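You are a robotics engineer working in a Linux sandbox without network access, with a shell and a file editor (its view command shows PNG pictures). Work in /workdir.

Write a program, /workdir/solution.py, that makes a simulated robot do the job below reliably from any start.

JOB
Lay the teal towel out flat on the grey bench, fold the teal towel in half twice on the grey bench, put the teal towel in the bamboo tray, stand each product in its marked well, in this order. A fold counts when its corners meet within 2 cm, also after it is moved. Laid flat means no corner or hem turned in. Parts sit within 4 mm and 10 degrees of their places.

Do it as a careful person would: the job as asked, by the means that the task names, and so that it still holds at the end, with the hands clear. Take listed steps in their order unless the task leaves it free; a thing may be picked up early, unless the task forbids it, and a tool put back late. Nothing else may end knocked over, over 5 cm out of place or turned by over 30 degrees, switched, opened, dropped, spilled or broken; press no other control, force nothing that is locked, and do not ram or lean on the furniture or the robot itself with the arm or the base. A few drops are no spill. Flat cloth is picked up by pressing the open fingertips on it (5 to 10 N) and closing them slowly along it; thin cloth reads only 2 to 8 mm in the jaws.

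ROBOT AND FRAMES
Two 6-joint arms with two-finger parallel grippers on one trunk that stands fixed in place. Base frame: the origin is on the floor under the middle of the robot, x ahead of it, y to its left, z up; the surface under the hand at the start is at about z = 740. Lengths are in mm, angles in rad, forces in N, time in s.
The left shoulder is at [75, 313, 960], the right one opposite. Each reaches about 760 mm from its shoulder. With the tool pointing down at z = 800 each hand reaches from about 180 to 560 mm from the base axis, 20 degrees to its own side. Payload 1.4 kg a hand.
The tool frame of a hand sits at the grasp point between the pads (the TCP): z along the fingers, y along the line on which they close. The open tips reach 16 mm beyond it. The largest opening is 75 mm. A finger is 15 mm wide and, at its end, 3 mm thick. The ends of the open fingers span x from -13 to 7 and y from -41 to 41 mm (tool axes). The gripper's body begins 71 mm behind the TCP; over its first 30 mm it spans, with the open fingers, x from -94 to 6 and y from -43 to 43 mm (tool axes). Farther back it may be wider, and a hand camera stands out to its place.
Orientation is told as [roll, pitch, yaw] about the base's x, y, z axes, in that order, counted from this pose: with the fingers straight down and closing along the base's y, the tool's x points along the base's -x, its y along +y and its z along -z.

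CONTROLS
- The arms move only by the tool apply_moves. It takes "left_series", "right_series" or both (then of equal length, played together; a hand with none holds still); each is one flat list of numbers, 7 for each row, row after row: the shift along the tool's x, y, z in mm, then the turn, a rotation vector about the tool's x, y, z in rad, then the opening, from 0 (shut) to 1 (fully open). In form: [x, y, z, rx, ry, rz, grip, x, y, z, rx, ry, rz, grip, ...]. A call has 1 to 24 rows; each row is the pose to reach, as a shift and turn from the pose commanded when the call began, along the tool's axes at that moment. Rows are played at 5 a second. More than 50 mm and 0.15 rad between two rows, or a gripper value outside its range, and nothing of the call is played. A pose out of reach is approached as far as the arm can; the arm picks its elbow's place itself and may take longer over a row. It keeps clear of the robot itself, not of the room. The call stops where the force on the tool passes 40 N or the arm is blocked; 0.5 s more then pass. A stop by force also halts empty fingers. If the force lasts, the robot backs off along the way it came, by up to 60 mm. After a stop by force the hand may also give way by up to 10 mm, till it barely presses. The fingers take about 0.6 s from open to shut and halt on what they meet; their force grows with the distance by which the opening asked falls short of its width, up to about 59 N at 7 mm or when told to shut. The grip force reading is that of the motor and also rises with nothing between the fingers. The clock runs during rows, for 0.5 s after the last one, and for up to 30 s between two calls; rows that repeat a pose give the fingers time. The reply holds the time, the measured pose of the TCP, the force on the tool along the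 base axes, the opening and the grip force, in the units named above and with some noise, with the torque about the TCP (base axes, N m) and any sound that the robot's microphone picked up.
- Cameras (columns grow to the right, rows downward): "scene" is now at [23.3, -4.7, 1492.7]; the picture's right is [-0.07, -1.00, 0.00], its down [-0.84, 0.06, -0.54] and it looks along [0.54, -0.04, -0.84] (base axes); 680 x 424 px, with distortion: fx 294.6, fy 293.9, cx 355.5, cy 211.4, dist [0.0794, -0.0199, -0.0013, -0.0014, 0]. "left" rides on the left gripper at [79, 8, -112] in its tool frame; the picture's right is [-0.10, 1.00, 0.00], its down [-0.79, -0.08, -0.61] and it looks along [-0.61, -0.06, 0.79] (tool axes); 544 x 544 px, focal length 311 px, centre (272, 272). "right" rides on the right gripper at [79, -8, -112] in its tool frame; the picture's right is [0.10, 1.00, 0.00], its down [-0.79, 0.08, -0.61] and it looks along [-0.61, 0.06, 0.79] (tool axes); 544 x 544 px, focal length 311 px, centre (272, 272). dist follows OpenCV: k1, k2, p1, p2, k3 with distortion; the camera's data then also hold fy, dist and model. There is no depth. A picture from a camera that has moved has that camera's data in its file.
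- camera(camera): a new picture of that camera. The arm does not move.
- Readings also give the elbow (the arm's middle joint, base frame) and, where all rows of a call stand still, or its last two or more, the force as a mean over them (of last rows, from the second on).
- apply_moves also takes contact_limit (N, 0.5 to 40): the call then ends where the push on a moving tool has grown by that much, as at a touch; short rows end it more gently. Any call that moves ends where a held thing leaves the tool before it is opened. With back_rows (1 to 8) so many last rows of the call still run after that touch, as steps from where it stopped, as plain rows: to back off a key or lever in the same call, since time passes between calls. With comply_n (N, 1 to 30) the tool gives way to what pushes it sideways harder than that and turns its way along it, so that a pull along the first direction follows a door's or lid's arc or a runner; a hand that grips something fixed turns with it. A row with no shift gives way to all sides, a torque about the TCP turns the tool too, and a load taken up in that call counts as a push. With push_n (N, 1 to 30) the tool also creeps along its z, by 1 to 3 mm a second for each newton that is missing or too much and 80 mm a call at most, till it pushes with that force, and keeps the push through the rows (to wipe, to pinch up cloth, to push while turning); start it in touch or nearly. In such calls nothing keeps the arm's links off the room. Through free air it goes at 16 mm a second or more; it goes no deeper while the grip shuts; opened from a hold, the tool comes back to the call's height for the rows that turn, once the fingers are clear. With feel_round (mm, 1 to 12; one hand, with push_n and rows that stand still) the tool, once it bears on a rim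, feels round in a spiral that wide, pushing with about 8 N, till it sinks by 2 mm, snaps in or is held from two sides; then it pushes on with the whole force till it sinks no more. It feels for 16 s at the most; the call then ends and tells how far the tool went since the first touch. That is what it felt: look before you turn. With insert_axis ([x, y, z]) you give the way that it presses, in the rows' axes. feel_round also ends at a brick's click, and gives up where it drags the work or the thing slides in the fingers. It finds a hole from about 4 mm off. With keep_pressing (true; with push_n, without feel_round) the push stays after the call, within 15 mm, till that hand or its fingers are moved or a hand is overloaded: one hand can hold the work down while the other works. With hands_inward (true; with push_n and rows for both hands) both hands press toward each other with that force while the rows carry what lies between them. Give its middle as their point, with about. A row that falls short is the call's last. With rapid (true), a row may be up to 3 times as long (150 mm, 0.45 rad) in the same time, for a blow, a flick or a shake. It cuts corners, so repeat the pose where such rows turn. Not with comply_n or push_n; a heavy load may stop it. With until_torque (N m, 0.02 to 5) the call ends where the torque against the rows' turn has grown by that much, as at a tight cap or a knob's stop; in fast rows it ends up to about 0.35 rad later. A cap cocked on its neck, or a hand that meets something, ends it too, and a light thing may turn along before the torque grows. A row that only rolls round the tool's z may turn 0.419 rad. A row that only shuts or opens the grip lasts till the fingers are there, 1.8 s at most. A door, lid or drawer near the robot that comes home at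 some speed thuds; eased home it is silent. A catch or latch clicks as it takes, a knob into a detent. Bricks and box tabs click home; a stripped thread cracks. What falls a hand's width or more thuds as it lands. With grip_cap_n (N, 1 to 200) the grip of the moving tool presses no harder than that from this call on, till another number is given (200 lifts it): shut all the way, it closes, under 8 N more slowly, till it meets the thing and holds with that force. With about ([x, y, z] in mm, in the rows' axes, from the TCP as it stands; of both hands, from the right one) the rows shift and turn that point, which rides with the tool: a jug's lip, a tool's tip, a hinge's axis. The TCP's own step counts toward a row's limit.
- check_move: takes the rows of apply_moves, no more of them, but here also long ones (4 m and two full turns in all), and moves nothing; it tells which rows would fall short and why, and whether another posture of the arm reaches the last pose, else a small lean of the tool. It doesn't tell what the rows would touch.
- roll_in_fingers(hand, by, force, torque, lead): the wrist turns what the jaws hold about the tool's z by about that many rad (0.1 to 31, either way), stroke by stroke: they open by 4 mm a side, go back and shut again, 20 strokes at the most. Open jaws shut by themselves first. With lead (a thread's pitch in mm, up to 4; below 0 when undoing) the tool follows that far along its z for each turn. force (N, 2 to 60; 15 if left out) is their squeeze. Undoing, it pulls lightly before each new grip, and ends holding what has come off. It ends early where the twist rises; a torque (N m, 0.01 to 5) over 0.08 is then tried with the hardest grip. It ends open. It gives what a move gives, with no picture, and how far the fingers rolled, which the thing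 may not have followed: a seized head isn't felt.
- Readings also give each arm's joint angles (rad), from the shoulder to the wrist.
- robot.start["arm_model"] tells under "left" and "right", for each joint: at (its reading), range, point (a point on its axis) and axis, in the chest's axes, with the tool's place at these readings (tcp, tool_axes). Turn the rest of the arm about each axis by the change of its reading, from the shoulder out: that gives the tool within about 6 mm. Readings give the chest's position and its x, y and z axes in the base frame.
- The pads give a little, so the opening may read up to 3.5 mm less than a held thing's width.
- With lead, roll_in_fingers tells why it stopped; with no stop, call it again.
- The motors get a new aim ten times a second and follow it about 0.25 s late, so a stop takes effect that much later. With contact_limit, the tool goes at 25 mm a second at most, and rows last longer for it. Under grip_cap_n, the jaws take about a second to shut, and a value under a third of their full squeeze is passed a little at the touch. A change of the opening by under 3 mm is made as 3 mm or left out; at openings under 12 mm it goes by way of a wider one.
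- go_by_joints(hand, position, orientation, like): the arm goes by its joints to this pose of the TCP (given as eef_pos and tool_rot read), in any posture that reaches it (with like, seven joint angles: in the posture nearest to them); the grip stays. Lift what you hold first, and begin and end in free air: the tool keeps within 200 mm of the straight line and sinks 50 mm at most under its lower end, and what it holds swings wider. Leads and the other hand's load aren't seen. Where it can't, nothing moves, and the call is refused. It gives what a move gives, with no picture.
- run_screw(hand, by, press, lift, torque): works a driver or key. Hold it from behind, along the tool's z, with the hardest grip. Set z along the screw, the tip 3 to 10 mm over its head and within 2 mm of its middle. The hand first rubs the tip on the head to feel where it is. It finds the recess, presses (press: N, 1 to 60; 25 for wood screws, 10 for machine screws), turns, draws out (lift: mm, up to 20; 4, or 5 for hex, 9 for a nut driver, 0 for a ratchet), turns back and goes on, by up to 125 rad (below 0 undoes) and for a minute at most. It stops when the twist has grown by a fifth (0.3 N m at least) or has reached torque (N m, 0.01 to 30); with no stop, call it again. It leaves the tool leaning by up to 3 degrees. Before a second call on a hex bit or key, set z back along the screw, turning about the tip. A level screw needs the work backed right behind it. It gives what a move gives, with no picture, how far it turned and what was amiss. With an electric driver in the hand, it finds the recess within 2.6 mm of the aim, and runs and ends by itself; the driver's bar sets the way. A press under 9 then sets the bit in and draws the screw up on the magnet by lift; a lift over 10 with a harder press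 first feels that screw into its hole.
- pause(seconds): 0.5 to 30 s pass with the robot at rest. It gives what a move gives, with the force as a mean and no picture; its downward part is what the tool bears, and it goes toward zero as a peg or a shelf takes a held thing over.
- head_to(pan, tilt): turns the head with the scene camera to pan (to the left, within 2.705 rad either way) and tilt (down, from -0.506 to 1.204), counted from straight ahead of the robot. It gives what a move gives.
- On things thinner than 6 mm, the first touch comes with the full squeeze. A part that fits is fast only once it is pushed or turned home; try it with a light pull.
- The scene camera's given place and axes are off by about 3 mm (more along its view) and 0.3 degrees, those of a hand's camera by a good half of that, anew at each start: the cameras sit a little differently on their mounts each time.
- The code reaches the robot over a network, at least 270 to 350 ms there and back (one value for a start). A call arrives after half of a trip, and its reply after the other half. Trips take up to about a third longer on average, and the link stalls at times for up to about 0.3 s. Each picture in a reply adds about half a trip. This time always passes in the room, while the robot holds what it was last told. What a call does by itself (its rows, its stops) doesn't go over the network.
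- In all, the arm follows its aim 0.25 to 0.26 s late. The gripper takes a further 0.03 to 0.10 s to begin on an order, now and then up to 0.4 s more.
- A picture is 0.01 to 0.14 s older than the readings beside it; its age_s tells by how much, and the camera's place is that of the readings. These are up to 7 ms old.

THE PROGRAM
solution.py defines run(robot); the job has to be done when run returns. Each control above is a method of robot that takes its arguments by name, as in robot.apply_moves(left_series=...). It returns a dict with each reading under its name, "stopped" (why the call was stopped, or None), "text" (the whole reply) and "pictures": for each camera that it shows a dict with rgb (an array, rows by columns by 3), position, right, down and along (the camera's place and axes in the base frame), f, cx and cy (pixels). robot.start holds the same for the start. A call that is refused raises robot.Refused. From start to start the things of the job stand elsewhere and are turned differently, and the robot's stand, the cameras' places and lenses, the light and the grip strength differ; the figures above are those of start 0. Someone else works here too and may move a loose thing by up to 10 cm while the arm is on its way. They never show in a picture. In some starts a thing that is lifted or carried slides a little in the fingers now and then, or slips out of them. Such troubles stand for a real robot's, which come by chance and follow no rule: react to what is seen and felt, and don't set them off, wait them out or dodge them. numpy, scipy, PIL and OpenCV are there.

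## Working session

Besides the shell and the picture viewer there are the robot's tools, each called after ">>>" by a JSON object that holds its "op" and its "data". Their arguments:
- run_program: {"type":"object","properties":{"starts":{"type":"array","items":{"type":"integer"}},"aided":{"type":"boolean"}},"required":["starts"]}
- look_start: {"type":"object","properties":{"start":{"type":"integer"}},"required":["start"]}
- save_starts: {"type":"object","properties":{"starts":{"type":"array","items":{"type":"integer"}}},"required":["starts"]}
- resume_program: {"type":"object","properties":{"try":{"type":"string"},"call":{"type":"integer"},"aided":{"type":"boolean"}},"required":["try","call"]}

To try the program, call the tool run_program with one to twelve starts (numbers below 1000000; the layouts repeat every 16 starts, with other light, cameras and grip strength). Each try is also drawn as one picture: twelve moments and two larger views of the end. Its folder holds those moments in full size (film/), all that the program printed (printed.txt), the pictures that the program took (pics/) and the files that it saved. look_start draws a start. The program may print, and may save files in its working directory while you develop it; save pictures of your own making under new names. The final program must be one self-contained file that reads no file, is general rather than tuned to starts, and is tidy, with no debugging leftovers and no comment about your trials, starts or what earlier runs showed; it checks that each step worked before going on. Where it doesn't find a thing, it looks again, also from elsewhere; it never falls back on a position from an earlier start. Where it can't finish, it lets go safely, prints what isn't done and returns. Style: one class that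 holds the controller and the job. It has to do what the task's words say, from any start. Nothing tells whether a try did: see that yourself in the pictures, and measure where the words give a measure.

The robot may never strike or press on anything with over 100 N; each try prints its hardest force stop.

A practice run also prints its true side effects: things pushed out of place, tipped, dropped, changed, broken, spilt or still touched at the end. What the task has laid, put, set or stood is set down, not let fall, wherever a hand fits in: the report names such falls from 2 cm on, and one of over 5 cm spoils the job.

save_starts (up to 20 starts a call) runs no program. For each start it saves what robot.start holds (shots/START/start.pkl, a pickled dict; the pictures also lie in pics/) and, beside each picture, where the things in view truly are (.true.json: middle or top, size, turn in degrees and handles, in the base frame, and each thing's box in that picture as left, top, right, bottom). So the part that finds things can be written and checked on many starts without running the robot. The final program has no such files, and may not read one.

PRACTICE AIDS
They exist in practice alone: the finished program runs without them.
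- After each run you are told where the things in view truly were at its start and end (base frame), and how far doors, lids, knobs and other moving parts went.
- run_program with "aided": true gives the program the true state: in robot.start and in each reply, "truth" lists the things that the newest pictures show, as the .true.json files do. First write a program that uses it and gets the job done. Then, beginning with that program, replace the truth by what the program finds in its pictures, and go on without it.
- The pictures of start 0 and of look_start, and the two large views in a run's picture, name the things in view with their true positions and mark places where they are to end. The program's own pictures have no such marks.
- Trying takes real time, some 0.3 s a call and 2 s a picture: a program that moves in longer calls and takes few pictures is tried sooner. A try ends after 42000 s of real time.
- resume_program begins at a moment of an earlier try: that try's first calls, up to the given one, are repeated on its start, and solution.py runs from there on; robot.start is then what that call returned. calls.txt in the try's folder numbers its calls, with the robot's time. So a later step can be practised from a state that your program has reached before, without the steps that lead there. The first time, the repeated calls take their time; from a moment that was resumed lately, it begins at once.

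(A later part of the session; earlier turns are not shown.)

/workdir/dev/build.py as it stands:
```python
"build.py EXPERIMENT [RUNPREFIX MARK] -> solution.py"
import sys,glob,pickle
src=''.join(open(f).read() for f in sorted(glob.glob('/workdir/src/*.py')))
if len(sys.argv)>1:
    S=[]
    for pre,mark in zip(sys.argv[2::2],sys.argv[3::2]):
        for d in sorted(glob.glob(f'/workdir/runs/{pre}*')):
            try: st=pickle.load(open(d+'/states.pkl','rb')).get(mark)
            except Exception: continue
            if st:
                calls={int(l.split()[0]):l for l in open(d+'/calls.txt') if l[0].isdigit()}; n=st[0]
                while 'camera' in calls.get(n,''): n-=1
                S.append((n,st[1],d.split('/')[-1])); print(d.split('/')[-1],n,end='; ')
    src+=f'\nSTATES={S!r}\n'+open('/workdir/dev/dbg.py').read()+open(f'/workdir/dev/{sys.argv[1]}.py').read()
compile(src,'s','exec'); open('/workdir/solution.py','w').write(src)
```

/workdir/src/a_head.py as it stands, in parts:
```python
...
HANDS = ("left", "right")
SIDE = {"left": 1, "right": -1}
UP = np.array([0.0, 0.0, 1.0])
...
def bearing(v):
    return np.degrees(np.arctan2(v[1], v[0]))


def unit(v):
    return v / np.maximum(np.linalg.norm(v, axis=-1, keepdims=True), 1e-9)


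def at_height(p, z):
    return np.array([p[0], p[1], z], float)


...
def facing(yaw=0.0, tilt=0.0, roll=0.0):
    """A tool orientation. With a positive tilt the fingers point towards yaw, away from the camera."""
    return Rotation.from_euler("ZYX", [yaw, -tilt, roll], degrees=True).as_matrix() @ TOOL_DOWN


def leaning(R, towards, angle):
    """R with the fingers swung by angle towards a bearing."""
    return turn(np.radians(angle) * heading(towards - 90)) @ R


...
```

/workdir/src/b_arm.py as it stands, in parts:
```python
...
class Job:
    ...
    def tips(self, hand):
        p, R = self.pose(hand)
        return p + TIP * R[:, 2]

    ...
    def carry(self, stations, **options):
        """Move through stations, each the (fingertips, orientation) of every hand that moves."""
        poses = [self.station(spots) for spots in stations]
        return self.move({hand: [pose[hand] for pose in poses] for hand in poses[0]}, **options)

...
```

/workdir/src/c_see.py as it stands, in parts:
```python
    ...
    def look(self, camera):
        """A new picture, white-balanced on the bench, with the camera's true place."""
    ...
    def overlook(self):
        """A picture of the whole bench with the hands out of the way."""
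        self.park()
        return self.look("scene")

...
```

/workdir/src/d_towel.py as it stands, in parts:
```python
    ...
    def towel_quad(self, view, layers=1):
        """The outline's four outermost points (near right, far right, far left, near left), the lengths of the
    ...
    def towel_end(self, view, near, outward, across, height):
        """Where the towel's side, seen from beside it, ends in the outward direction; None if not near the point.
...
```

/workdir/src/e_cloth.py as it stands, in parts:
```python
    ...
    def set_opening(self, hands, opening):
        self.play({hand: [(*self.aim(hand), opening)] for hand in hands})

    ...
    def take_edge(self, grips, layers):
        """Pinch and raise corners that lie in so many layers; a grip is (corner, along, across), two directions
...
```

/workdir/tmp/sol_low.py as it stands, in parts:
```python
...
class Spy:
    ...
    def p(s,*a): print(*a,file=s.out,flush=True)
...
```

```bash
cd /workdir; cat dev/flog.sh; for s in 14 27; do grep -n "MARK" runs/040_start$s/out.txt | tr '\n' ' '; echo; awk '/MARK turned/,/MARK f2/' runs/040_start$s/out.txt | cut -c1-190 | grep -v park; done
```

```text
# flog.sh RUNDIR FROM : compact fold log
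awk -v n=$2 '{if($1+0>0)k=$1+0} k>=n' $1/out.txt | grep -E "^W|[0-9] pinch|>>|cam right fold|cam scene|Error" | sed 's/err.*gap/g/; s/look.//; s/take_edge/te/; s/, /,/g; s/._run_code//; s/  */ /g; s/\.[0-9]//g' | cut -c1-${3:-130}
21:==== MARK cal 13 27.5 40 65:==== MARK smooth 42 99.2 310 111:==== MARK f1 66 142.3 475 119:==== MARK turned 73 160.3 517 178:==== MARK f2 103 208.8 780 191:==== MARK tray 115 239.5 940 
==== MARK turned 73 160.3 517
74 166.3 carry/travel/take_edge l tips [537.5  -7.4 811. ] err [ 1.1 -0.1  2.1] [ 0.4 -0.3  0.2] F [-3.7, 1.8, -0.6] gap 74.9
74 166.3 carry/travel/take_edge r tips [ 529.5 -124.1  813.1] err [ 2.  -0.3  4.1] [ 0.2 -0.4 -0.2] F [8.7, 1.1, -0.1] gap 74.9
75 cam right look/take_edge/fold [[535, -143, 750], [525, -133, 761], [225, -127, 758], [223, -137, 745]] 762.0 0.51
76 cam left look/take_edge/fold [[535, -143, 750], [525, -133, 761], [225, -127, 758], [223, -137, 745]] 762.0 0.51
77 169.3 press/pinch/take_edge l tips [532.   -4.3 765.3] err [1.4 0.8 2.3] [ 0.  -0.2 -0.3] F [-2.0, 1.0, 1.1] gap 51.8
77 169.3 press/pinch/take_edge r tips [ 525.6 -122.   767. ] err [ 1.2 -0.2  4. ] [-0.  -0.2 -0.1] F [-1.8, -0.7, 0.6] gap 51.8
78 171.2 press/pinch/take_edge l tips [533.5  -6.9 748. ] err [ 4.  -1.  12.9] [-0.4 -0.8 -0. ] F [-1.2, 1.7, 3.1] gap 51.8
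78 171.2 press/pinch/take_edge r tips [ 526.  -122.1  745.7] err [ 2.9 -0.5 10.8] [-0.1 -0.3 -0. ] F [-0.8, -0.8, 2.4] gap 51.8
79 174.2 pinch/take_edge/fold l tips [520.6 -12.  752.4] err [13.7 -6.2 17. ] [-2.3 -2.8 -0.1] F [-5.1, 2.5, 3.7] gap 4.9
79 174.2 pinch/take_edge/fold r tips [ 510.3 -116.9  746.9] err [ 9.7  3.7 11.7] [ 1.5 -2.1  0.1] F [2.2, -0.1, 2.3] gap 3.8
80 175.5 carry/rise/take_edge l tips [520.  -11.2 776.8] err [-0.6  0.7 -3.4] [0.5 0.  0. ] F [-2.2, 0.7, -2.6] gap 4.5
80 175.5 carry/rise/take_edge r tips [ 510.4 -117.9  771.3] err [ 0.2 -0.8 -3.5] [-0.7  0.2  0. ] F [-6.8, -0.3, -1.1] gap 3.8
81 180.2 carry/drape/fold l tips [358.2  -8.4 778.3] err [-1.9 -0.5 -2.7] [-0.1  1.  -0.2] F [2.4, -1.2, -0.8] gap 4.5
81 180.2 carry/drape/fold r tips [ 350.8 -115.5  779.2] err [-2.5  1.3 -1.8] [0.5 0.8 0.6] F [2.9, 0.9, -1.0] gap 3.8
82 cam left look/fold/_run_code [[349, -129, 791], [348, -124, 794], [239, -128, 757], [239, -138, 745]] 803.0 0.32
W left [243.5  16.4 748. ] 181.2 [115. -25.  30.] 24.0
83 cam right look/fold/_run_code [[349, -129, 791], [348, -124, 794], [239, -128, 757], [239, -138, 745]] 803.0 0.32
W right [ 239.1 -135.5  748. ] 180.1 [112.  20.  31.] 22.0
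84 183.6 carry/drape/fold l tips [327.8  -9.3 777.8] err [-2.2  0.8 -3.2] [-0.1  1.  -0.2] F [1.7, -1.9, -0.3] gap 4.5
84 183.6 carry/drape/fold r tips [ 320.2 -115.8  779. ] err [-3.   0.3 -2. ] [0.3 1.  0.6] F [1.6, -0.8, -0.7] gap 3.8
85 cam left look/fold/_run_code [[318, -129, 791], [317, -124, 794], [223, -131, 757], [222, -140, 745]] 802.0 0.3
W left [222.6  15.6 748. ] 175.7 [105. -25.  30.] 24.0
86 cam right look/fold/_run_code [[318, -129, 791], [317, -124, 794], [223, -131, 757], [222, -140, 745]] 802.0 0.3
W right [ 222.4 -137.8  748. ] 171.8 [98. 22. 31.] 22.0
87 187.0 carry/drape/fold l tips [298.6 -10.3 778. ] err [-1.4  0.2 -3. ] [ 0.3  0.7 -0.1] F [1.5, -1.7, -0.3] gap 4.5
87 187.0 carry/drape/fold r tips [ 291.2 -117.2  780.1] err [-2.   0.8 -0.9] [0.4 0.8 0.7] F [2.2, -0.3, -0.6] gap 3.8
88 cam left look/fold/_run_code [[289, -130, 792], [288, -125, 795], [194, -133, 757], [193, -143, 745]] 804.0 0.3
W left [193.6  13.5 748. ] 175.7 [105. -24.  30.] 24.0
89 cam right look/fold/_run_code [[289, -130, 792], [288, -125, 795], [194, -133, 757], [193, -143, 745]] 804.0 0.3
W right [ 193.4 -140.6  748. ] 171.3 [98. 23. 32.] 22.0
90 190.4 carry/drape/fold l tips [268.8 -12.4 778.9] err [-1.1  0.2 -2. ] [ 0.1  0.9 -0.2] F [2.1, -2.4, -2.6] gap 4.5
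90 190.4 carry/drape/fold r tips [ 261.7 -120.1  780.3] err [-2.1  0.7 -0.7] [0.3 0.7 0.5] F [1.1, 0.0, -1.5] gap 3.8
91 cam left look/fold/_run_code [[259, -132, 792], [258, -127, 796], [175, -135, 757], [175, -144, 745]] 804.0 0.31
W left [175.7  12.5 748. ] 172.5 [ 93. -25.  31.] 24.0
92 cam right look/fold/_run_code [[259, -132, 792], [258, -127, 796], [175, -135, 757], [175, -144, 745]] 804.0 0.31
W right [ 175.  -142.5  748. ] 168.8 [87. 22. 32.] 22.0
93 193.8 carry/drape/fold l tips [238.9 -13.2 779.2] err [-1.   0.2 -1.7] [-0.   0.9 -0.2] F [1.3, -1.4, -1.2] gap 4.5
93 193.8 carry/drape/fold r tips [ 236.  -122.1  780.9] err [-2.7  0.4 -0.1] [0.4 0.4 0.4] F [2.0, 0.0, -1.3] gap 3.8
94 cam left look/fold/_run_code [[234, -135, 792], [233, -130, 796], [150, -139, 756], [151, -149, 737]] 804.0 0.3
W left [161.9   8.2 748. ] 156.9 [ 77. -21.  31.] 24.0
95 cam right look/fold/_run_code [[234, -135, 792], [233, -130, 796], [150, -139, 756], [151, -149, 737]] 804.0 0.3
W right [ 161.2 -146.9  748. ] 156.8 [75. 25. 33.] 22.0
96 196.7 carry/drape/fold l tips [232.9 -16.5 779. ] err [-1.9  1.4 -2. ] [-0.   0.9 -0.1] F [1.1, 0.2, 0.0] gap 4.5
96 196.7 carry/drape/fold r tips [ 232.6 -125.6  781.1] err [-1.1  1.6  0.1] [0.3 0.3 0.5] F [1.5, 1.4, 0.0] gap 3.8
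97 cam left look/fold/_run_code [[230, -138, 793], [229, -133, 796], [146, -144, 742], [148, -151, 732]] 805.0 0.29
W left [161.   5. 748.] 151.7 [ 72. -22.  31.] 24.0
98 cam right look/fold/_run_code [[230, -138, 793], [229, -133, 796], [146, -144, 742], [148, -151, 732]] 805.0 0.29
W right [ 160.6 -149.8  748. ] 153.9 [72. 24. 33.] 22.0
99 199.8 carry/fold l tips [229.  -22.3 773.7] err [-0.8 -1.1  1.6] [-0.9  0.2 -0.5] F [0.0, 2.0, 1.1] gap 4.5
99 199.8 carry/fold r tips [ 227.1 -127.8  773.1] err [-1.6  2.   1. ] [0.7 0.2 0.8] F [-0.8, -1.4, 1.2] gap 3.8
100 201.1 set_opening/fold/_run_code l tips [227.8 -18.6 770.9] err [-2.   2.3 -1. ] [ 0.3  0.5 -0.3] F [-0.7, 2.8, 1.0] gap 35.7
100 201.1 set_opening/fold/_run_code r tips [ 227.5 -129.2  772.7] err [-1.2  0.7  0.7] [0.5 0.1 0.6] F [-0.3, -0.5, 0.8] gap 35.7
101 203.7 carry/fold l tips [217.7 -22.3 768.2] err [ 29.3  -2.5 -50.9] [ 0.1 -4.5  2.8] F [-0.6, -0.2, -0.1] gap 35.3
101 203.7 carry/fold r tips [ 208.4 -130.4  769.6] err [ 23.   -1.  -49.1] [-2.2 -1.6  4.9] F [-3.6, -2.2, 0.0] gap 35.7
     >> ["left hand out of reach, approached as far as the arm can: row 3 (row 3: the arm would meet the robot's body; short by 5.0 mm and 0.087 rad)"]
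103 cam scene look/overlook/tw [[197, -141, 763], [188, -139, 757], [145, -145, 741], [147, -153, 731]] 784.0 0.3
==== MARK f2 103 208.8 780
22:==== MARK cal 13 25.7 40 66:==== MARK smooth 42 97.9 329 118:==== MARK f1 69 143.5 516 126:==== MARK turned 76 161.4 567 185:==== MARK f2 106 210.8 830 198:==== MARK tray 118 239.0 963 
==== MARK turned 76 161.4 567
77 167.4 carry/travel/take_edge l tips [531.2   2.5 811. ] err [ 2.  -1.7  1.9] [-0.7 -0.   0.5] F [-4.9, 0.4, -0.1] gap 74.9
77 167.4 carry/travel/take_edge r tips [ 521.8 -111.6  814.6] err [ 1.7 -0.6  5.5] [ 0.7 -0.6 -0.3] F [2.4, 1.0, 0.5] gap 74.9
78 cam right look/take_edge/fold [[537, -131, 749], [531, -127, 759], [226, -109, 755], [230, -111, 745]] 759.0 0.51
79 cam left look/take_edge/fold [[537, -131, 749], [531, -127, 759], [226, -109, 755], [230, -111, 745]] 759.0 0.51
80 170.3 press/pinch/take_edge l tips [526.3   3.4 766.8] err [ 0.6 -2.2  3.7] [-0.5  0.2  0.6] F [-2.7, 1.4, 0.1] gap 51.9
80 170.3 press/pinch/take_edge r tips [ 528.4 -114.   770. ] err [2.4 0.2 7. ] [ 0.4 -0.8 -0.1] F [-0.5, -0.8, 0.9] gap 51.9
81 172.2 press/pinch/take_edge l tips [528.5   3.6 749.3] err [ 3.3 -4.1 14.2] [-0.9 -0.3  0.5] F [0.3, 0.6, 3.2] gap 51.9
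81 172.2 press/pinch/take_edge r tips [ 528.7 -113.1  746.1] err [ 5.3  1.4 11. ] [ 0.5 -0.9 -0.2] F [-1.8, -0.5, 2.3] gap 51.9
82 175.2 pinch/take_edge/fold l tips [514.9   0.2 752.5] err [12.3 -8.7 17.1] [-2.7 -2.  -0. ] F [3.1, -0.3, 3.5] gap 7.4
82 175.2 pinch/take_edge/fold r tips [ 513.4 -108.6  748.1] err [12.6  4.  12.8] [ 2.  -2.3 -0.4] F [0.0, 0.4, 2.1] gap 4.3
83 176.6 carry/rise/take_edge l tips [514.1  -2.  781.8] err [-0.7 -2.   1.2] [-0.6  0.5 -0. ] F [12.4, -4.1, -2.1] gap 7.0
83 176.6 carry/rise/take_edge r tips [ 516.1 -108.1  780.8] err [2.6 0.1 4.5] [ 1.3 -0.5 -0.4] F [-7.2, -1.6, -0.4] gap 3.9
84 181.4 carry/drape/fold l tips [360.5   9.7 781.2] err [ 0.  -1.3  0.1] [-0.4  0.8 -0.1] F [-2.1, 1.4, -0.8] gap 7.0
84 181.4 carry/drape/fold r tips [353.1 -96.1 782.2] err [-0.9 -0.1  1.2] [ 0.5  1.2 -0. ] F [1.8, -0.6, -1.3] gap 3.9
85 cam left look/fold/_run_code [[350, -104, 794], [349, -93, 805], [240, -114, 755], [245, -115, 745]] 805.0 0.3
W left [246.8  36.1 748. ] 176.6 [114. -26.  33.] 23.0
86 cam right look/fold/_run_code [[350, -104, 794], [349, -93, 805], [240, -114, 755], [245, -115, 745]] 805.0 0.3
W right [ 244.8 -117.5  748. ] 183.1 [108.  21.  34.] 22.0
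87 184.6 carry/drape/fold l tips [330.    5.1 781.3] err [-0.2 -1.9  0.2] [-0.5  0.7 -0.1] F [2.0, -0.8, -0.5] gap 7.0
87 184.6 carry/drape/fold r tips [ 323.4 -100.2  781.3] err [-0.2  0.6  0.3] [0.5 1.1 0. ] F [1.8, -0.4, -0.6] gap 3.9
88 cam left look/fold/_run_code [[320, -108, 793], [319, -97, 804], [234, -129, 755], [239, -130, 745]] 804.0 0.3
W left [223.6  25.6 748. ] 170.2 [106. -21.  33.] 23.0
89 cam right look/fold/_run_code [[320, -108, 793], [319, -97, 804], [234, -129, 755], [239, -130, 745]] 804.0 0.3
W right [ 234.9 -130.   748. ] 173.7 [89. 30. 33.] 22.0
90 188.2 carry/drape/fold l tips [301.5  -5.2 782.3] err [-0.4 -2.   1.3] [-0.6  0.7 -0.2] F [2.6, -2.1, -2.1] gap 7.0
90 188.2 carry/drape/fold r tips [ 291.2 -110.8  781.1] err [-1.5  1.1  0.1] [0.4 1.1 0.1] F [1.8, -0.3, -1.1] gap 3.9
91 cam left look/fold/_run_code [[288, -118, 793], [287, -108, 804], [211, -134, 755], [216, -135, 745]] 804.0 0.3
W left [203.4  19.2 748. ] 169.9 [ 98. -24.  34.] 23.0
92 cam right look/fold/_run_code [[288, -118, 793], [287, -108, 804], [211, -134, 755], [216, -135, 745]] 804.0 0.3
W right [ 212.5 -136.8  748. ] 169.1 [79. 26. 33.] 22.0
93 191.7 carry/drape/fold l tips [274.5 -11.  782.2] err [-0.  -1.9  1.1] [-0.5  0.5 -0.1] F [1.1, -0.6, -0.5] gap 7.0
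93 191.7 carry/drape/fold r tips [ 265.8 -116.8  782.1] err [-0.9  1.7  1.1] [ 0.4  0.6 -0. ] F [1.5, -0.4, -1.0] gap 3.9
94 cam left look/fold/_run_code [[262, -124, 794], [261, -114, 805], [185, -140, 755], [189, -141, 745]] 805.0 0.3
W left [174.7  12.6 748. ] 172.0 [100. -24.  34.] 23.0
95 cam right look/fold/_run_code [[262, -124, 794], [261, -114, 805], [185, -140, 755], [189, -141, 745]] 805.0 0.3
W right [ 184.9 -142.6  748. ] 170.4 [81. 26. 34.] 22.0
96 195.1 carry/drape/fold l tips [243.8 -18.1 782.2] err [-0.1 -2.6  1.2] [-0.1  0.9 -0.2] F [1.2, -0.6, -0.9] gap 7.0
96 195.1 carry/drape/fold r tips [ 238.6 -123.1  782.8] err [0.1 1.1 1.7] [ 0.6  0.4 -0. ] F [2.3, 0.8, -2.5] gap 3.9
97 cam left look/fold/_run_code [[236, -131, 794], [235, -120, 806], [157, -150, 755], [162, -151, 744]] 806.0 0.3
W left [163.7   3.6 748. ] 151.5 [ 80. -22.  34.] 23.0
98 cam right look/fold/_run_code [[236, -131, 794], [235, -120, 806], [157, -150, 755], [162, -151, 744]] 806.0 0.3
W right [ 164.5 -150.9  748. ] 162.5 [74. 28. 35.] 22.0
99 198.3 carry/drape/fold l tips [243.6 -27.2 784. ] err [ 0.2 -1.9  2.9] [-0.4  0.   0.1] F [-2.2, 1.6, 0.4] gap 7.0
99 198.3 carry/drape/fold r tips [ 222.8 -131.5  781.7] err [-0.7  1.3  0.7] [ 0.7  0.6 -0.6] F [0.8, 0.3, -2.4] gap 3.9
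100 cam left look/fold/_run_code [[220, -138, 794], [219, -127, 804], [143, -150, 743], [150, -150, 734]] 804.0 0.3
W left [163.1   1.  748. ] 150.9 [ 80. -28.  36.] 23.0
101 cam right look/fold/_run_code [[220, -138, 794], [219, -127, 804], [143, -150, 743], [150, -150, 734]] 804.0 0.3
W right [ 162.2 -152.8  748. ] 155.7 [61. 21. 34.] 22.0
102 201.8 carry/fold l tips [239.7 -31.6 777.5] err [ 1.5 -4.   5.4] [-0.9  0.4 -0.3] F [-0.3, -0.2, 1.8] gap 7.0
102 201.8 carry/fold r tips [ 219.5 -133.4  774.4] err [3.7 1.  2.3] [ 0.4 -0.5 -1.2] F [-0.2, 0.6, -0.5] gap 3.9
103 203.1 set_opening/fold/_run_code l tips [239.3 -31.1 776.6] err [ 1.2 -3.5  4.6] [-0.6  0.5 -0.4] F [0.2, 0.4, 0.8] gap 36.3
103 203.1 set_opening/fold/_run_code r tips [ 219.2 -133.1  774.4] err [3.4 1.3 2.3] [ 0.4 -0.5 -1.1] F [-0.8, 0.2, 0.1] gap 35.9
104 205.6 carry/fold l tips [232.5 -29.8 774. ] err [ 34.2  -5.1 -45. ] [-0.8 -8.3  6.3] F [0.0, -1.1, 0.1] gap 36.3
104 205.6 carry/fold r tips [ 214.8 -132.7  773.1] err [ 42.1   0.6 -44.9] [-7.2 -0.8  1. ] F [-5.3, -1.7, 1.3] gap 35.9
     >> ["right hand out of reach, approached as far as the arm can: row 1 (row 1: the arm would meet the robot's body; short by 3.0 mm and 0.035 rad)"]
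106 cam scene look/overlook/tw [[200, -149, 762], [177, -147, 757], [143, -150, 740], [148, -149, 734]] 782.0 0.3
==== MARK f2 106 210.8 830
```

```bash
cd /workdir && cat dev/hands.py dev/grid.py
```

```text
"hands.py RUN cols size [n,n,..] : hand pictures with true corners"
exec(open('/workdir/dev/grid.py').read().split("if __name__")[0])
ims=[]; N=[int(a) for a in sys.argv[4].split(',')] if len(sys.argv)>4 else None
for pre in sys.argv[1].split(','):
  for d in sorted(glob.glob(f'/workdir/runs/{pre}*')):
    j,V=views(d,HANDS,lambda i,w:N is None or i in N)
    for v in V:
        im=show(v)
        for k,q in enumerate(v['truth'].get('teal towel',{}).get('own_corners',[])): cv2.circle(im,tuple(project(v,q).astype(int)),4,[(0,0,255),(0,255,255),(255,0,255),(255,0,0)][k],-1)
        cv2.putText(im,f"{d.split('start')[1]} #{v['n']} {v['camera'][0]}",(4,26),0,.9,(0,0,200),2); ims.append(im)
sheet(ims,int(sys.argv[2]),S=int(sys.argv[3]))
"grid.py RUN what[,what] : rectified scene pictures of all starts of a run; what = index into the scene views"
exec(open('/workdir/dev/off.py').read())
def load(d):
    st,log=pickle.load(open(d+'/log.pkl','rb')); f=Fake(st); j=Job(Fake(next(q[2] for q in log if 'left_eef_pos' in q[2]))); j.robot=f
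    if 'left_eef_pos' in st: j.reading=st
    return j,f,log
def views(d,cams=('scene','left','right'),sel=None):
    j,f,log=load(d); V=[]
    for n,k,r,state,where,i in log:
        if 'left_eef_pos' in r: j.reading=r
        if n=='camera' and k['camera'] in cams and (sel is None or sel(i,where)):
            j.errors,j.mounts,j.things,j.products=pickle.loads(state); f.nxt=r; v=j.look(k['camera']); v.update(n=i,where=where,truth={t['name']:t for t in r.get('truth',[])},reading=j.reading,state=state); V.append(v)
    return j,V
def level(v,box=(160,620,-290,170),lane=0,k=1.):
    g=ground(box[0],box[1],box[2]+lane,box[3]+lane,744,k); im=(sample(v['rgb'],project(v,g))[...,::-1]*190).clip(0,255).astype('u1'); im=np.rot90(im.transpose(1,0,2),2).copy()
    px=lambda q:(int(im.shape[1]-1-(q[1]-g[0,0,1])/k),int(im.shape[0]-1-(q[0]-g[0,0,0])/k))
    for q in v['truth'].get('teal towel',{}).get('own_corners',[]): cv2.circle(im,px(q),3,(0,0,255),-1)
    return im,px
if __name__=='__main__':
    ims=[]; idx=[int(a) for a in sys.argv[2].split(',')]
    for d in sorted(glob.glob(f'/workdir/runs/{sys.argv[1]}*')):
        j,V=views(d,('scene',))
        for i in idx:
            if -len(V)<=i<len(V):
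                v=V[i]; t=v['truth'].get('teal towel'); y=t['centre'][1]+60 if t else 0; im,_=level(v,lane=y)
                cv2.putText(im,f"{d.split('start')[1]} #{v['n']} {t and t['lies_open']}",(4,22),0,.8,(0,0,0),2); ims.append(im)
    sheet(ims,int(sys.argv[3]) if len(sys.argv)>3 else 4,S=int(sys.argv[4]) if len(sys.argv)>4 else 300)
```

```bash
cd /workdir && python3 dev/hands.py 040_start14 4 360 75,76,82,83,85,86,88,89; grep -E "^W|fold  ?[lr] tips|fold [lr] tips" runs/039_start23/out.txt | tail -32 | cut -c1-150
```

```text
W left [217.  108.9 743.5] 151.7 [52. -9. 25.] 20.0
W right [ 222.9 -212.5  743.5] 150.6 [43. 27. 26.] 18.0
61 137.9 carry/drape/fold l tips [267.1  98.3 770.7] err [-1.7  0.4  0.2] [-0.4  0.4 -0.4] F [-2.7, 6.4, 0.5] gap 4.1
61 137.9 carry/drape/fold r tips [ 265.1 -186.5  770.2] err [-1.2  0.  -0.3] [0.2 0.2 0. ] F [-0.9, -1.6, 0.0] gap 5.0
W left [217.  109.3 743.5] 151.8 [ 50. -11.  27.] 20.0
W right [ 223.  -211.1  743.5] 151.0 [42. 25. 27.] 18.0
64 140.7 carry/drape/fold l tips [263.2 100.3 769.1] err [-2.2  1.8 -1.4] [ 0.4  0.6 -0.1] F [0.6, -1.2, -1.5] gap 4.1
64 140.7 carry/drape/fold r tips [ 262.1 -184.6  770. ] err [-2.3  0.8 -0.5] [-0.3  0.4  0.2] F [1.9, 0.5, 0.3] gap 5.0
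W left [213.  108.4 743.5] 150.7 [50. -8. 26.] 20.0
W right [ 224.  -212.5  743.5] 151.5 [38. 28. 26.] 18.0
67 143.6 carry/fold l tips [258.8  95.8 763.4] err [-0.4 -1.4  1.9] [-0.3  0.5 -0.5] F [-0.7, 1.3, 1.7] gap 4.1
67 143.6 carry/fold r tips [ 255.9 -187.2  761.3] err [-1.  -0.3 -0.1] [-0.1  0.6  0.2] F [0.8, -0.8, 0.4] gap 5.0
69 147.2 carry/fold l tips [211.7  98.9 775.4] err [  2.3   3.1 -39.1] [ 0.3 -0.   0.1] F [0.2, 0.0, -1.8] gap 36.0
69 147.2 carry/fold r tips [ 210.7 -190.5  767.6] err [  3.6  -1.9 -46.9] [-0.2 -0.  -0.1] F [0.5, 0.7, -2.9] gap 36.0
84 180.9 pinch/take_edge/fold l tips [498.3 -56.3 757.3] err [ 13.5 -19.1  21.5] [-4.3 -3.1 -1.2] F [4.9, -2.0, 2.3] gap 3.4
84 180.9 pinch/take_edge/fold r tips [ 482.1 -132.2  748.6] err [12.   5.2 13.3] [ 2.1 -2.  -0.2] F [6.4, 0.8, 3.3] gap 4.3
86 187.2 carry/drape/fold l tips [303.9  -9.5 780.8] err [-1.2 -4.8 -0.2] [-0.2  0.9 -0.7] F [0.7, -1.2, 0.1] gap 3.4
86 187.2 carry/drape/fold r tips [285.3 -90.3 782.6] err [-0.9  1.   1.5] [0.6 0.6 0.8] F [0.0, -1.8, 0.5] gap 3.8
W left [224.4  46.  748. ] 194.6 [ 80. -56.  33.] 36.0
W right [ 211.9 -121.1  748. ] 162.4 [73. 31. 35.] 26.0
89 190.6 carry/drape/fold l tips [277.1  -9.8 784.9] err [ 1.7 -8.4  3.6] [-1.5  0.2 -0.9] F [1.7, -1.2, -0.4] gap 3.6
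89 190.6 carry/drape/fold r tips [269.9 -98.6 784.8] err [3.2 6.  3.6] [ 1.3 -0.4  0.6] F [-0.6, 1.4, -0.2] gap 3.8
W left [225.5  50.7 748. ] 178.7 [ 52. -61.  37.] 36.0
W right [ 196.4 -117.4  748. ] 164.6 [73. 19. 37.] 26.0
92 193.9 carry/drape/fold l tips [248.9  -4.2 787.3] err [  2.  -13.1   5.9] [-2.1 -0.1 -1. ] F [2.3, -3.4, -2.3] gap 3.6
92 193.9 carry/drape/fold r tips [249.7 -95.  785.4] err [3.3 4.9 4.1] [ 1.5 -0.7  0.8] F [2.6, 1.2, -1.6] gap 3.8
W left [228.4  53.1 748. ] 170.4 [ 20. -57.  39.] 36.0
W right [ 193.5 -116.2  748. ] 159.2 [56. 21. 37.] 26.0
95 197.8 carry/fold l tips [224.7   7.2 778.8] err [ 10.9 -10.9   6.2] [-3.6 -0.2  3.6] F [0.5, -0.8, -0.4] gap 3.4
95 197.8 carry/fold r tips [233.1 -91.4 775.8] err [2.3 4.8 3.6] [ 1.2 -0.8  1. ] F [0.6, 0.8, 0.6] gap 3.8
97 202.2 carry/fold l tips [223.7  19.8 778.9] err [ 60.3 -11.1 -38.6] [10.2 -0.9 -6.5] F [10.2, 7.5, 3.1] gap 32.4
97 202.2 carry/fold r tips [ 246.6 -105.6  771.4] err [ 61.2 -17.5 -46.9] [ -4.7  -7.  -14.7] F [9.4, -14.6, 7.0] gap 34.6
```

View /workdir/tmp/a.png

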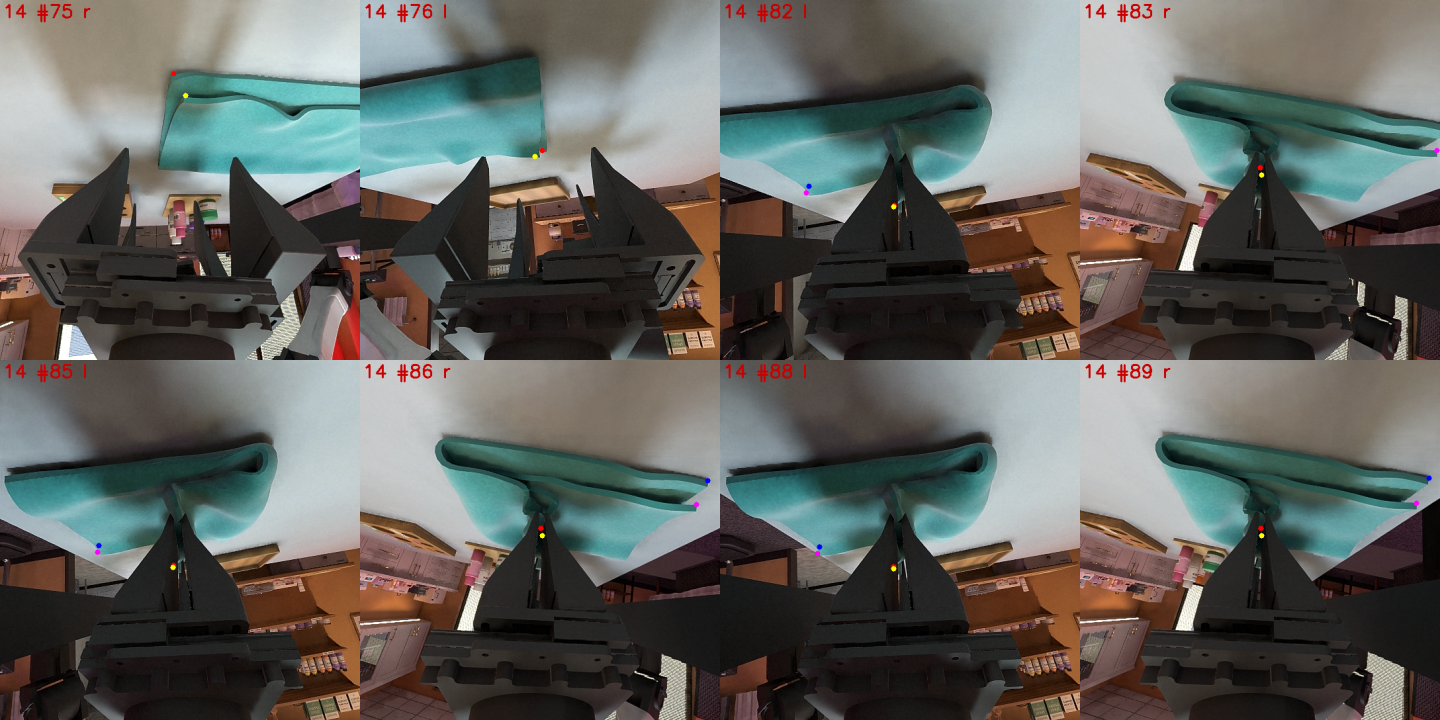

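```bash
cd /workdir && cat > dev/x11.py <<'E'
def main(j,s):
    quad,L,a=j.towel_quad(j.overlook(),2); layers=2; z=749
    along = unit(quad[0] + quad[3] - quad[1] - quad[2])
    across = {hand: SIDE[hand] * np.cross(UP, along) for hand in HANDS}
    insets = j.take_edge({"right": (quad[1], along, across["right"]), "left": (quad[2], along, across["left"])}, layers)
    ends={"right":quad[0],"left":quad[3]}
    def st(sh,h,trail=10):
        return {hand: (at_height(ends[hand] - sh * along + insets[hand] * across[hand], z + h), leaning(facing(bearing(across[hand])), bearing(-along), trail)) for hand in HANDS}
    def see(tag):
        o=[]
        for hand in HANDS:
            v=j.look(hand); c=j.towel_end(v,ends[hand],along,across[hand],9); cr=j.towel_end(v,ends[hand]-165*along,-along,across[hand],25)
            if c is not None: ends[hand]=c
            o.append((hand[0],ends[hand][:2].round().tolist(),'w',None if cr is None else round((ends[hand]-cr)@along),'s',round((ends[hand]-j.tips(hand))@along),'h',round(j.tips(hand)[2]-z)))
        s.p('W',tag,*o)
    for T in ([(275,90),(200,125),(150,122),None,(110,100),None,(80,72),None,(58,48),None,(44,32),None],
              [(75,70),(120,110),(190,120),(215,90),None,(150,100),(110,85),None,(80,65),None,(58,48),None,(44,32),None]):
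        run=[]
        for t in T:
            if t: run.append(t)
            else: j.carry([st(*t) for t in run],step=14); see(run[-1]); run=[]
    j.carry([st(39,23,15)],step=8); j.set_opening(HANDS,36); j.carry([st(24,20,5),st(0,20,0),st(0,70,0)],step=10)
    j.overlook(); c=np.array(s.truth['teal towel']['own_corners']); print((c-c[3]).astype(int).tolist())
E
python3 dev/build.py x11 040_start14 turned
```

```text
040_start14 72; 
```

>>> {"op": "resume_program", "data": {"try": "040_start14", "call": 72, "aided": true}}

```text
start 14: the program ran to its end; ended at 225 s after 43 calls; force stops 0; side effects: none; picture: runs/041_start14/film.png
truly, at the start (base frame, mm): teal towel middle [404.0, 1.0, 758.0], its own corners [[280.0, -23.0, 743.0], [403.0, -98.0, 743.0], [526.0, -28.0, 743.0], [370.0, 110.0, 743.0]], 35% lying open; grey bench top [600.0, -55.0, 740.0], turned -90.0 degrees; facial tray top [448.0, -450.0, 745.0], turned -80.0 degrees; facial caddy middle [658.0, 205.0, 750.0], turned 89.0 degrees; small cleanser bottle middle [487.0, 266.0, 792.0], turned -91.0 degrees; small toner bottle middle [486.0, 198.0, 788.0], turned -91.0 degrees; small serum bottle middle [488.0, 334.0, 781.0], turned -91.0 degrees; small mask jar middle [418.0, 199.0, 769.0], turned -91.0 degrees; small cream jar middle [420.0, 335.0, 768.0], turned -91.0 degrees; small eye gel vial middle [419.0, 267.0, 776.0], turned -91.0 degrees; goods board middle [453.0, 267.0, 744.0], turned -91.0 degrees
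truly, at the end (base frame, mm): teal towel middle [315.0, -57.0, 752.0], its own corners [[263.0, -131.0, 761.0], [245.0, -129.0, 755.0], [246.0, -136.0, 749.0], [246.0, -144.0, 743.0]], 27% lying open; grey bench top [600.0, -55.0, 740.0], turned -90.0 degrees; facial tray top [448.0, -450.0, 745.0], turned -80.0 degrees; facial caddy middle [658.0, 205.0, 750.0], turned 89.0 degrees; small cleanser bottle middle [487.0, 266.0, 792.0], turned -91.0 degrees; small toner bottle middle [486.0, 198.0, 788.0], turned -91.0 degrees; small serum bottle middle [488.0, 334.0, 781.0], turned -91.0 degrees; small mask jar middle [418.0, 199.0, 769.0], turned -91.0 degrees; small cream jar middle [420.0, 335.0, 768.0], turned -91.0 degrees; small eye gel vial middle [419.0, 267.0, 776.0], turned -91.0 degrees; bamboo tray middle [448.0, -450.0, 751.0], turned -80.0 degrees; goods board middle [453.0, 267.0, 744.0], turned -91.0 degrees
[[17, 13, 18], [-1, 15, 12], [0, 8, 6], [0, 0, 0]]
```

```bash
cd /workdir; grep -E "^W|>>" runs/041*/out.txt | tr -d "',()"; python3 dev/hands.py 041 6 240
```

```text
W 150 122 l [262.0 19.0] w 154 s 123 h 119 r [252.0 -133.0] w 165 s 124 h 120
W 110 100 l [250.0 21.0] w 166 s 120 h 98 r [248.0 -134.0] w 165 s 111 h 98
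W 80 72 l [252.0 20.0] w 153 s 78 h 69 r [248.0 -134.0] w 157 s 77 h 70
W 58 48 l [252.0 19.0] w 149 s 58 h 50 r [248.0 -135.0] w 153 s 55 h 50
W 44 32 l [250.0 19.0] w 147 s 47 h 34 r [248.0 -137.0] w 150 s 42 h 34
W 215 90 l [250.0 19.0] w 209 s 211 h 90 r [248.0 -137.0] w 219 s 210 h 90
W 110 85 l [248.0 20.0] w 168 s 112 h 83 r [246.0 -135.0] w 175 s 108 h 83
W 80 65 l [249.0 20.0] w 152 s 78 h 63 r [248.0 -136.0] w 158 s 74 h 63
W 58 48 l [248.0 19.0] w 148 s 59 h 48 r [248.0 -136.0] w 153 s 55 h 47
W 44 32 l [243.0 17.0] w 149 s 50 h 34 r [247.0 -139.0] w 148 s 43 h 33
```

View /workdir/tmp/a.png

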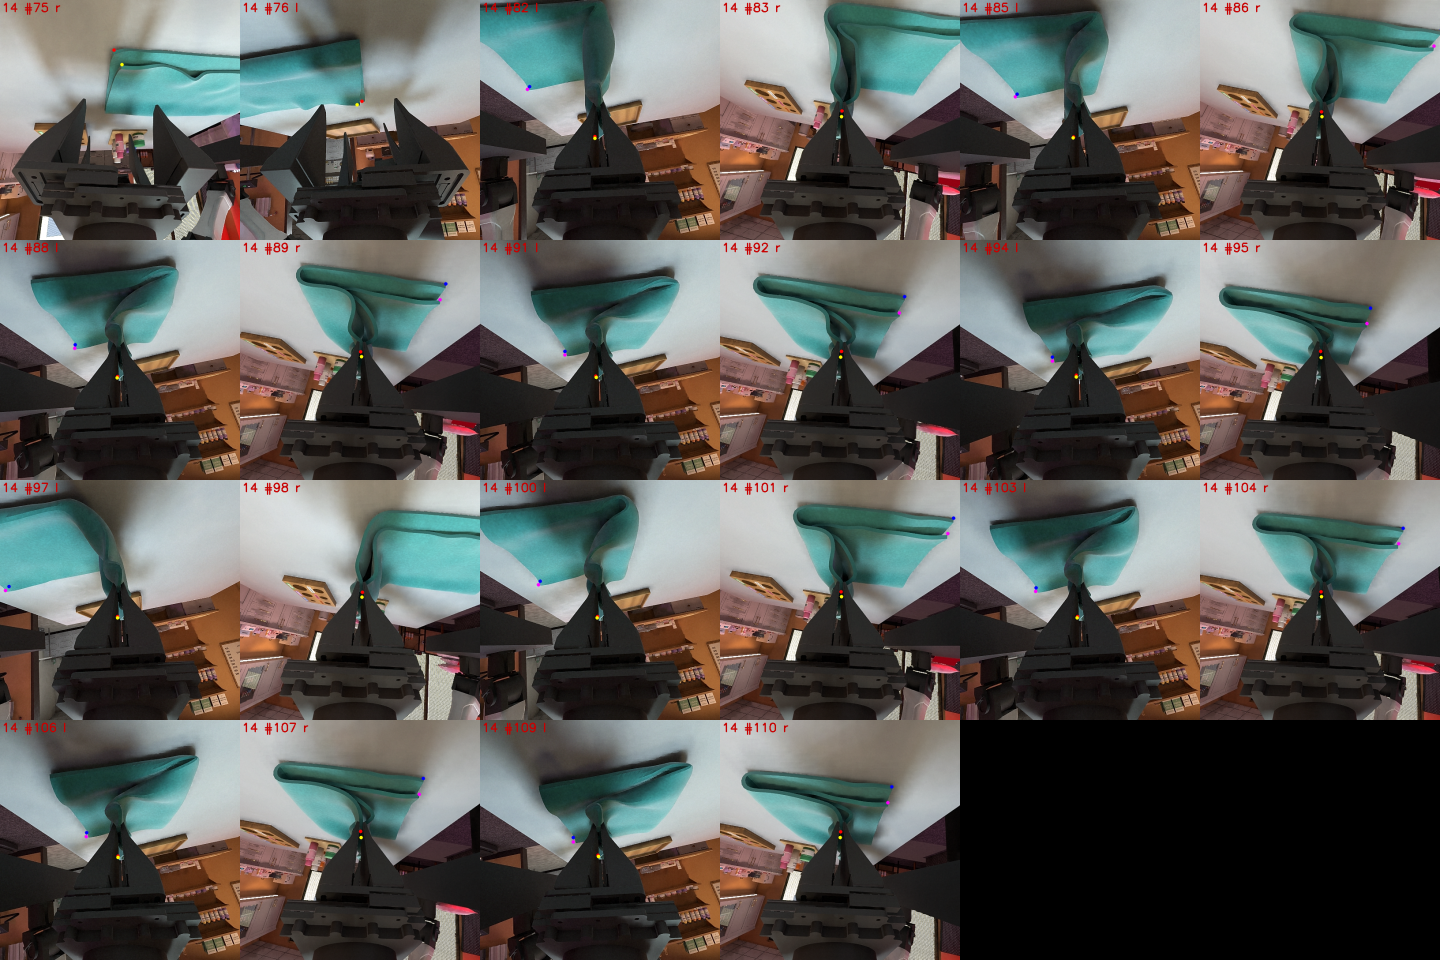

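```bash
cd /workdir && for s in 14 15 27 30 31; do echo "-- $s"; awk '/MARK smooth/,/MARK f1/' runs/040_start$s/out.txt | grep -E "^W|>>| pinch/" | sed 's/err.*gap/g/; s/take_edge.fold//; s/  */ /g' | cut -c1-110; done; echo; grep -E "FLAT|>>" runs/040_start28/out.txt | cut -c1-200;  awk '/MARK smooth/,/MARK f1/' runs/040_start28/out.txt | cut -c1-170
```

```text
-- 14
48 114.2 pinch/ l tips [503.9 85.7 743.9] g 4.9
48 114.2 pinch/ r tips [ 493.7 -193.1 742.7] g 3.8
W left [235. 104.2 744. ] 185.2 [117. -15. 24.] 17.0
W right [ 234.1 -208.8 744. ] 193.2 [116. 27. 24.] 17.0
W left [235.6 104.4 744. ] 168.6 [ 86. -12. 24.] 17.0
W right [ 235.3 -209.8 744. ] 171.5 [85. 23. 24.] 17.0
W left [228.3 103.4 744. ] 154.8 [ 64. -11. 25.] 17.0
W right [ 236.8 -209.8 744. ] 153.2 [53. 23. 25.] 17.0
W left [228.3 104.7 744. ] 151.5 [ 57. -12. 24.] 17.0
W right [ 236.7 -209.8 744. ] 150.6 [49. 23. 25.] 17.0
-- 15
48 117.6 pinch/ l tips [489.2 119.3 739.2] g 4.8
48 117.6 pinch/ r tips [ 517.1 -167.7 741.3] g 4.8
W left [240. 114.6 744. ] 187.8 [112. -8. 24.] 16.0
W right [ 252.5 -197.9 744. ] 180.1 [109. 32. 25.] 16.0
W left [240.3 112.4 744. ] 171.0 [81. 0. 24.] 16.0
W right [ 254.3 -198.2 744. ] 167.6 [77. 31. 25.] 16.0
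W left [240.6 111.4 744. ] 153.4 [51. -3. 24.] 16.0
W right [ 255.8 -198.6 744. ] 147.8 [48. 29. 25.] 16.0
W left [240.5 111.4 744. ] 151.5 [48. -5. 25.] 16.0
W right [ 255.8 -198.7 744. ] 148.2 [47. 29. 25.] 16.0
-- 27
48 112.6 pinch/ l tips [502.8 111.4 745.7] g 3.9
48 112.6 pinch/ r tips [ 513.8 -171.6 742.2] g 4.7
W left [244.1 118. 744. ] 174.7 [107. -14. 25.] 19.0
W right [ 253. -195.4 744. ] 181.7 [105. 26. 26.] 13.0
W left [232.3 115.6 744. ] 170.9 [88. -6. 27.] 19.0
W right [ 253.8 -197.8 744. ] 170.8 [76. 28. 27.] 13.0
W left [228.2 114.4 744. ] 153.4 [ 62. -10. 26.] 19.0
W right [ 254.3 -198.3 744. ] 148.1 [45. 25. 27.] 13.0
W left [227.2 113.7 744. ] 153.4 [ 59. -11. 26.] 19.0
W right [ 254.9 -198.7 744. ] 147.5 [45. 24. 27.] 13.0
W left [226.1 113.1 744. ] 153.0 [ 56. -11. 27.] 19.0
W right [ 255. -199.2 744. ] 147.6 [45. 25. 27.] 13.0
-- 30
41 92.1 pinch/ l tips [523. 98. 743.3] g 5.1
41 92.1 pinch/ r tips [ 527.9 -185.6 742.3] g 5.1
W left [249.3 108.3 744. ] 173.0 [102. -18. 24.] 18.0
W right [ 255.4 -205.6 744. ] 173.4 [105. 38. 24.] 18.0
W left [250. 109.6 744. ] 159.7 [ 74. -12. 25.] 18.0
W right [ 254.8 -205.8 744. ] 163.1 [77. 26. 24.] 18.0
W left [249. 111.2 744. ] 149.8 [ 59. -12. 24.] 18.0
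W right [ 255.3 -206.7 744. ] 148.3 [55. 27. 25.] 18.0
-- 31
48 110.3 pinch/ l tips [498.8 100.1 742.5] g 4.9
48 110.3 pinch/ r tips [ 514.9 -183.9 744.6] g 5.2
W left [237.5 108.4 744. ] 183.8 [114. -16. 24.] 18.0
W right [ 240.2 -206.9 744. ] 183.0 [116. 34. 24.] 17.0
W left [217.1 101.1 744. ] 175.2 [105. -1. 24.] 18.0
W right [ 242.7 -207.9 744. ] 171.7 [84. 29. 25.] 17.0
W left [189.4 89.8 744. ] 172.5 [103. 4. 25.] 18.0
W right [ 243.8 -217.5 744. ] 148.4 [53. 36. 26.] 17.0
W left [219.5 96.7 744. ] 109.8 [ 43. -14. 26.] 18.0
W right [ 245.1 -229.6 744. ] 145.2 [53. 39. 26.] 17.0

FLAT 0.337 [143. 157. 199. 144.] [False, False, False, True] [[405.0, -151.0], [281.0, -78.0]]
     >> ['stopped in row 4 (left hand): the held thing left the tool; the commanded pose is now the measured one']
     >> ['stopped in row 3 (left hand): the held thing left the tool; the commanded pose is now the measured one']
FLAT 0.946 [287. 309. 304. 294.] [False, True, True, True] [[246.0, -222.0], [251.0, 72.0]]
FLAT 0.961 [294. 310. 312. 301.] [False, True, True, True] [[220.0, -229.0], [219.0, 72.0]]
FLAT 0.986 [305. 302. 311. 311.] [True, True, True, True] [[226.0, -206.0], [286.0, 99.0]]
FLAT 0.992 [310. 311. 313. 300.] [True, True, True, True] [[213.0, -227.0], [221.0, 73.0]]
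==== MARK smooth 81 174.0 609
82 181.0 carry/travel/take_edge l tips [515.7  54.  806.4] err [1.3 1.5 1.9] [-0.1 -0.4  0.3] F [2.0, -2.0, 0.3] gap 74.7
82 181.0 carry/travel/take_edge r tips [ 504.3 -235.2  804.1] err [-0.3 -8.5 -0.4] [-0.5  0.4 -1.8] F [11.5, 1.7, -0.9] gap 75.0
83 cam right look/take_edge/fold [[211, -224, 747], [527, -240, 743], [536, 76, 743], [220, 79, 743]] 750.0 0.99
84 cam left look/take_edge/fold [[211, -224, 747], [527, -240, 743], [536, 76, 743], [220, 79, 743]] 750.0 0.99
85 183.6 press/pinch/take_edge l tips [516.6  54.1 761. ] err [0.7 0.8 2.5] [-0.1 -0.2 -0. ] F [0.3, -1.0, 1.2] gap 41.7
85 183.6 press/pinch/take_edge r tips [ 503.  -231.5  759.2] err [-0.7 -7.4  0.7] [-0.4  0.5 -1.8] F [0.0, 0.1, 0.6] gap 42.0
86 185.5 press/pinch/take_edge l tips [517.5  52.4 749.8] err [ 2.4 -0.  19.2] [-0.2 -0.5 -0.1] F [-3.0, 0.6, 5.8] gap 41.7
86 185.5 press/pinch/take_edge r tips [ 504.6 -226.5  743.4] err [-0.1 -9.9 12.9] [-0.5  0.2 -2.1] F [-1.9, -0.5, 5.1] gap 42.0
87 188.6 pinch/take_edge/fold l tips [509.5  51.3 747. ] err [11.8 -1.7 16.4] [-0.4 -2.7 -0.2] F [0.4, 0.2, 4.1] gap 0.0
87 188.6 pinch/take_edge/fold r tips [ 499.5 -225.   743. ] err [12.1 -9.  12.6] [-0.6 -2.6 -1.7] F [8.6, 1.1, 3.6] gap 3.9
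88 189.9 carry/rise/take_edge l tips [507.8  54.  771.5] err [-1.6  2.5 -3.5] [ 0.6  0.1 -0.1] F [-5.0, 2.8, -1.0] gap 0.0
88 189.9 carry/rise/take_edge r tips [ 494.6 -236.6  766.1] err [ -4.7 -11.2  -4.9] [-1.5  0.8 -1.6] F [-3.7, 0.3, -2.7] gap 3.9
89 191.2 shift/take_edge/fold l tips [508.8  52.1 800.1] err [-0.6  0.6 -4.9] [ 0.6  0.3 -0.2] F [-0.5, -1.2, -0.7] gap 74.4
90 cam left look/take_edge/fold [[224, -231, 747], [500, -246, 764], [555, 61, 743], [239, 86, 743]] 780.0 0.99
91 193.4 press/pinch/take_edge l tips [531.7  47.3 761.7] err [-1.3  2.3  3.2] [0.2 0.1 0.1] F [0.0, -0.3, -0.2] gap 48.3
92 195.2 press/pinch/take_edge l tips [535.   43.1 750.5] err [ 0.7  0.6 20. ] [-0.2 -0.5 -0.1] F [-0.4, -0.4, 5.4] gap 48.3
93 198.3 pinch/take_edge/fold l tips [527.4  41.7 747.9] err [13.4 -1.5 17.3] [-0.5 -3.  -0. ] F [5.5, -2.2, 3.6] gap 0.0
94 199.6 carry/rise/take_edge l tips [527.5  43.4 775.5] err [ 0.1  1.5 -0.4] [ 0.6 -0.   0.1] F [9.9, -7.0, -0.9] gap 0.0
95 200.9 shift/take_edge/fold l tips [525.2  44.1 798. ] err [-2.   2.2 -7.9] [ 0.7  1.  -0. ] F [0.3, -0.5, -1.0] gap 75.0
96 cam left look/take_edge/fold [[225, -220, 747], [500, -246, 764], [576, 54, 743], [265, 94, 743]] 780.0 0.98
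97 203.1 press/pinch/take_edge l tips [551.1  36.9 760.9] err [-1.5 -2.2  2.4] [0.  0.2 0.2] F [-7.3, 4.5, 0.3] gap 54.0
98 205.0 press/pinch/take_edge l tips [557.8  35.1 754.3] err [ 3.4 -6.  23.7] [-0.8 -1.1  0.2] F [-0.6, -0.8, 7.7] gap 54.0
99 208.1 pinch/take_edge/fold l tips [548.   34.8 747.8] err [16.8 -6.8 16.9] [-1.8 -3.8 -0.3] F [3.9, -2.2, 3.6] gap 0.0
100 209.3 carry/rise/take_edge l tips [547.5  37.8 776.8] err [-0.6  2.9  1. ] [ 0.3 -0.4 -0.2] F [-11.1, 7.2, 0.2] gap 0.0
101 210.8 set_opening/let_go/fold l tips [547.4  35.3 778. ] err [-0.6  0.6  2.2] [-0.1 -0.  -0. ] F [1.6, 0.1, 0.7] gap 44.7
101 210.8 set_opening/let_go/fold r tips [ 495.6 -235.6  767.4] err [ -3.7 -10.3  -3.6] [-1.2  0.6 -1.6] F [-1.0, 0.5, 0.1] gap 45.0
102 212.3 carry/rise/let_go l tips [546.1  37.3 831.6] err [-1.1  1.9 -6.3] [0.3 0.6 0. ] F [-5.1, 3.2, -2.5] gap 44.7
102 212.3 carry/rise/let_go r tips [ 491.  -244.9  822. ] err [-4.3 -9.  -5.4] [-1.3  1.2 -1.6] F [-9.7, -0.8, -1.4] gap 45.0
103 217.3 carry/travel/park l tips [258.8 470.  942.5] err [-1.3 -0.  -1.5] [ 0.2 -0.1  0.2] F [-1.4, -1.9, -0.4] gap 44.7
103 217.3 carry/travel/park r tips [ 254.9 -469.3  945.4] err [-4.9  0.7  1.4] [-0.1  0.7 -1.2] F [0.6, -0.5, -1.1] gap 45.0
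104 cam scene look/overlook/tw [[232, -203, 747], [542, -252, 743], [601, 45, 743], [293, 107, 743]] 751.0 1.0
==== MARK f1 104 217.3 774
```

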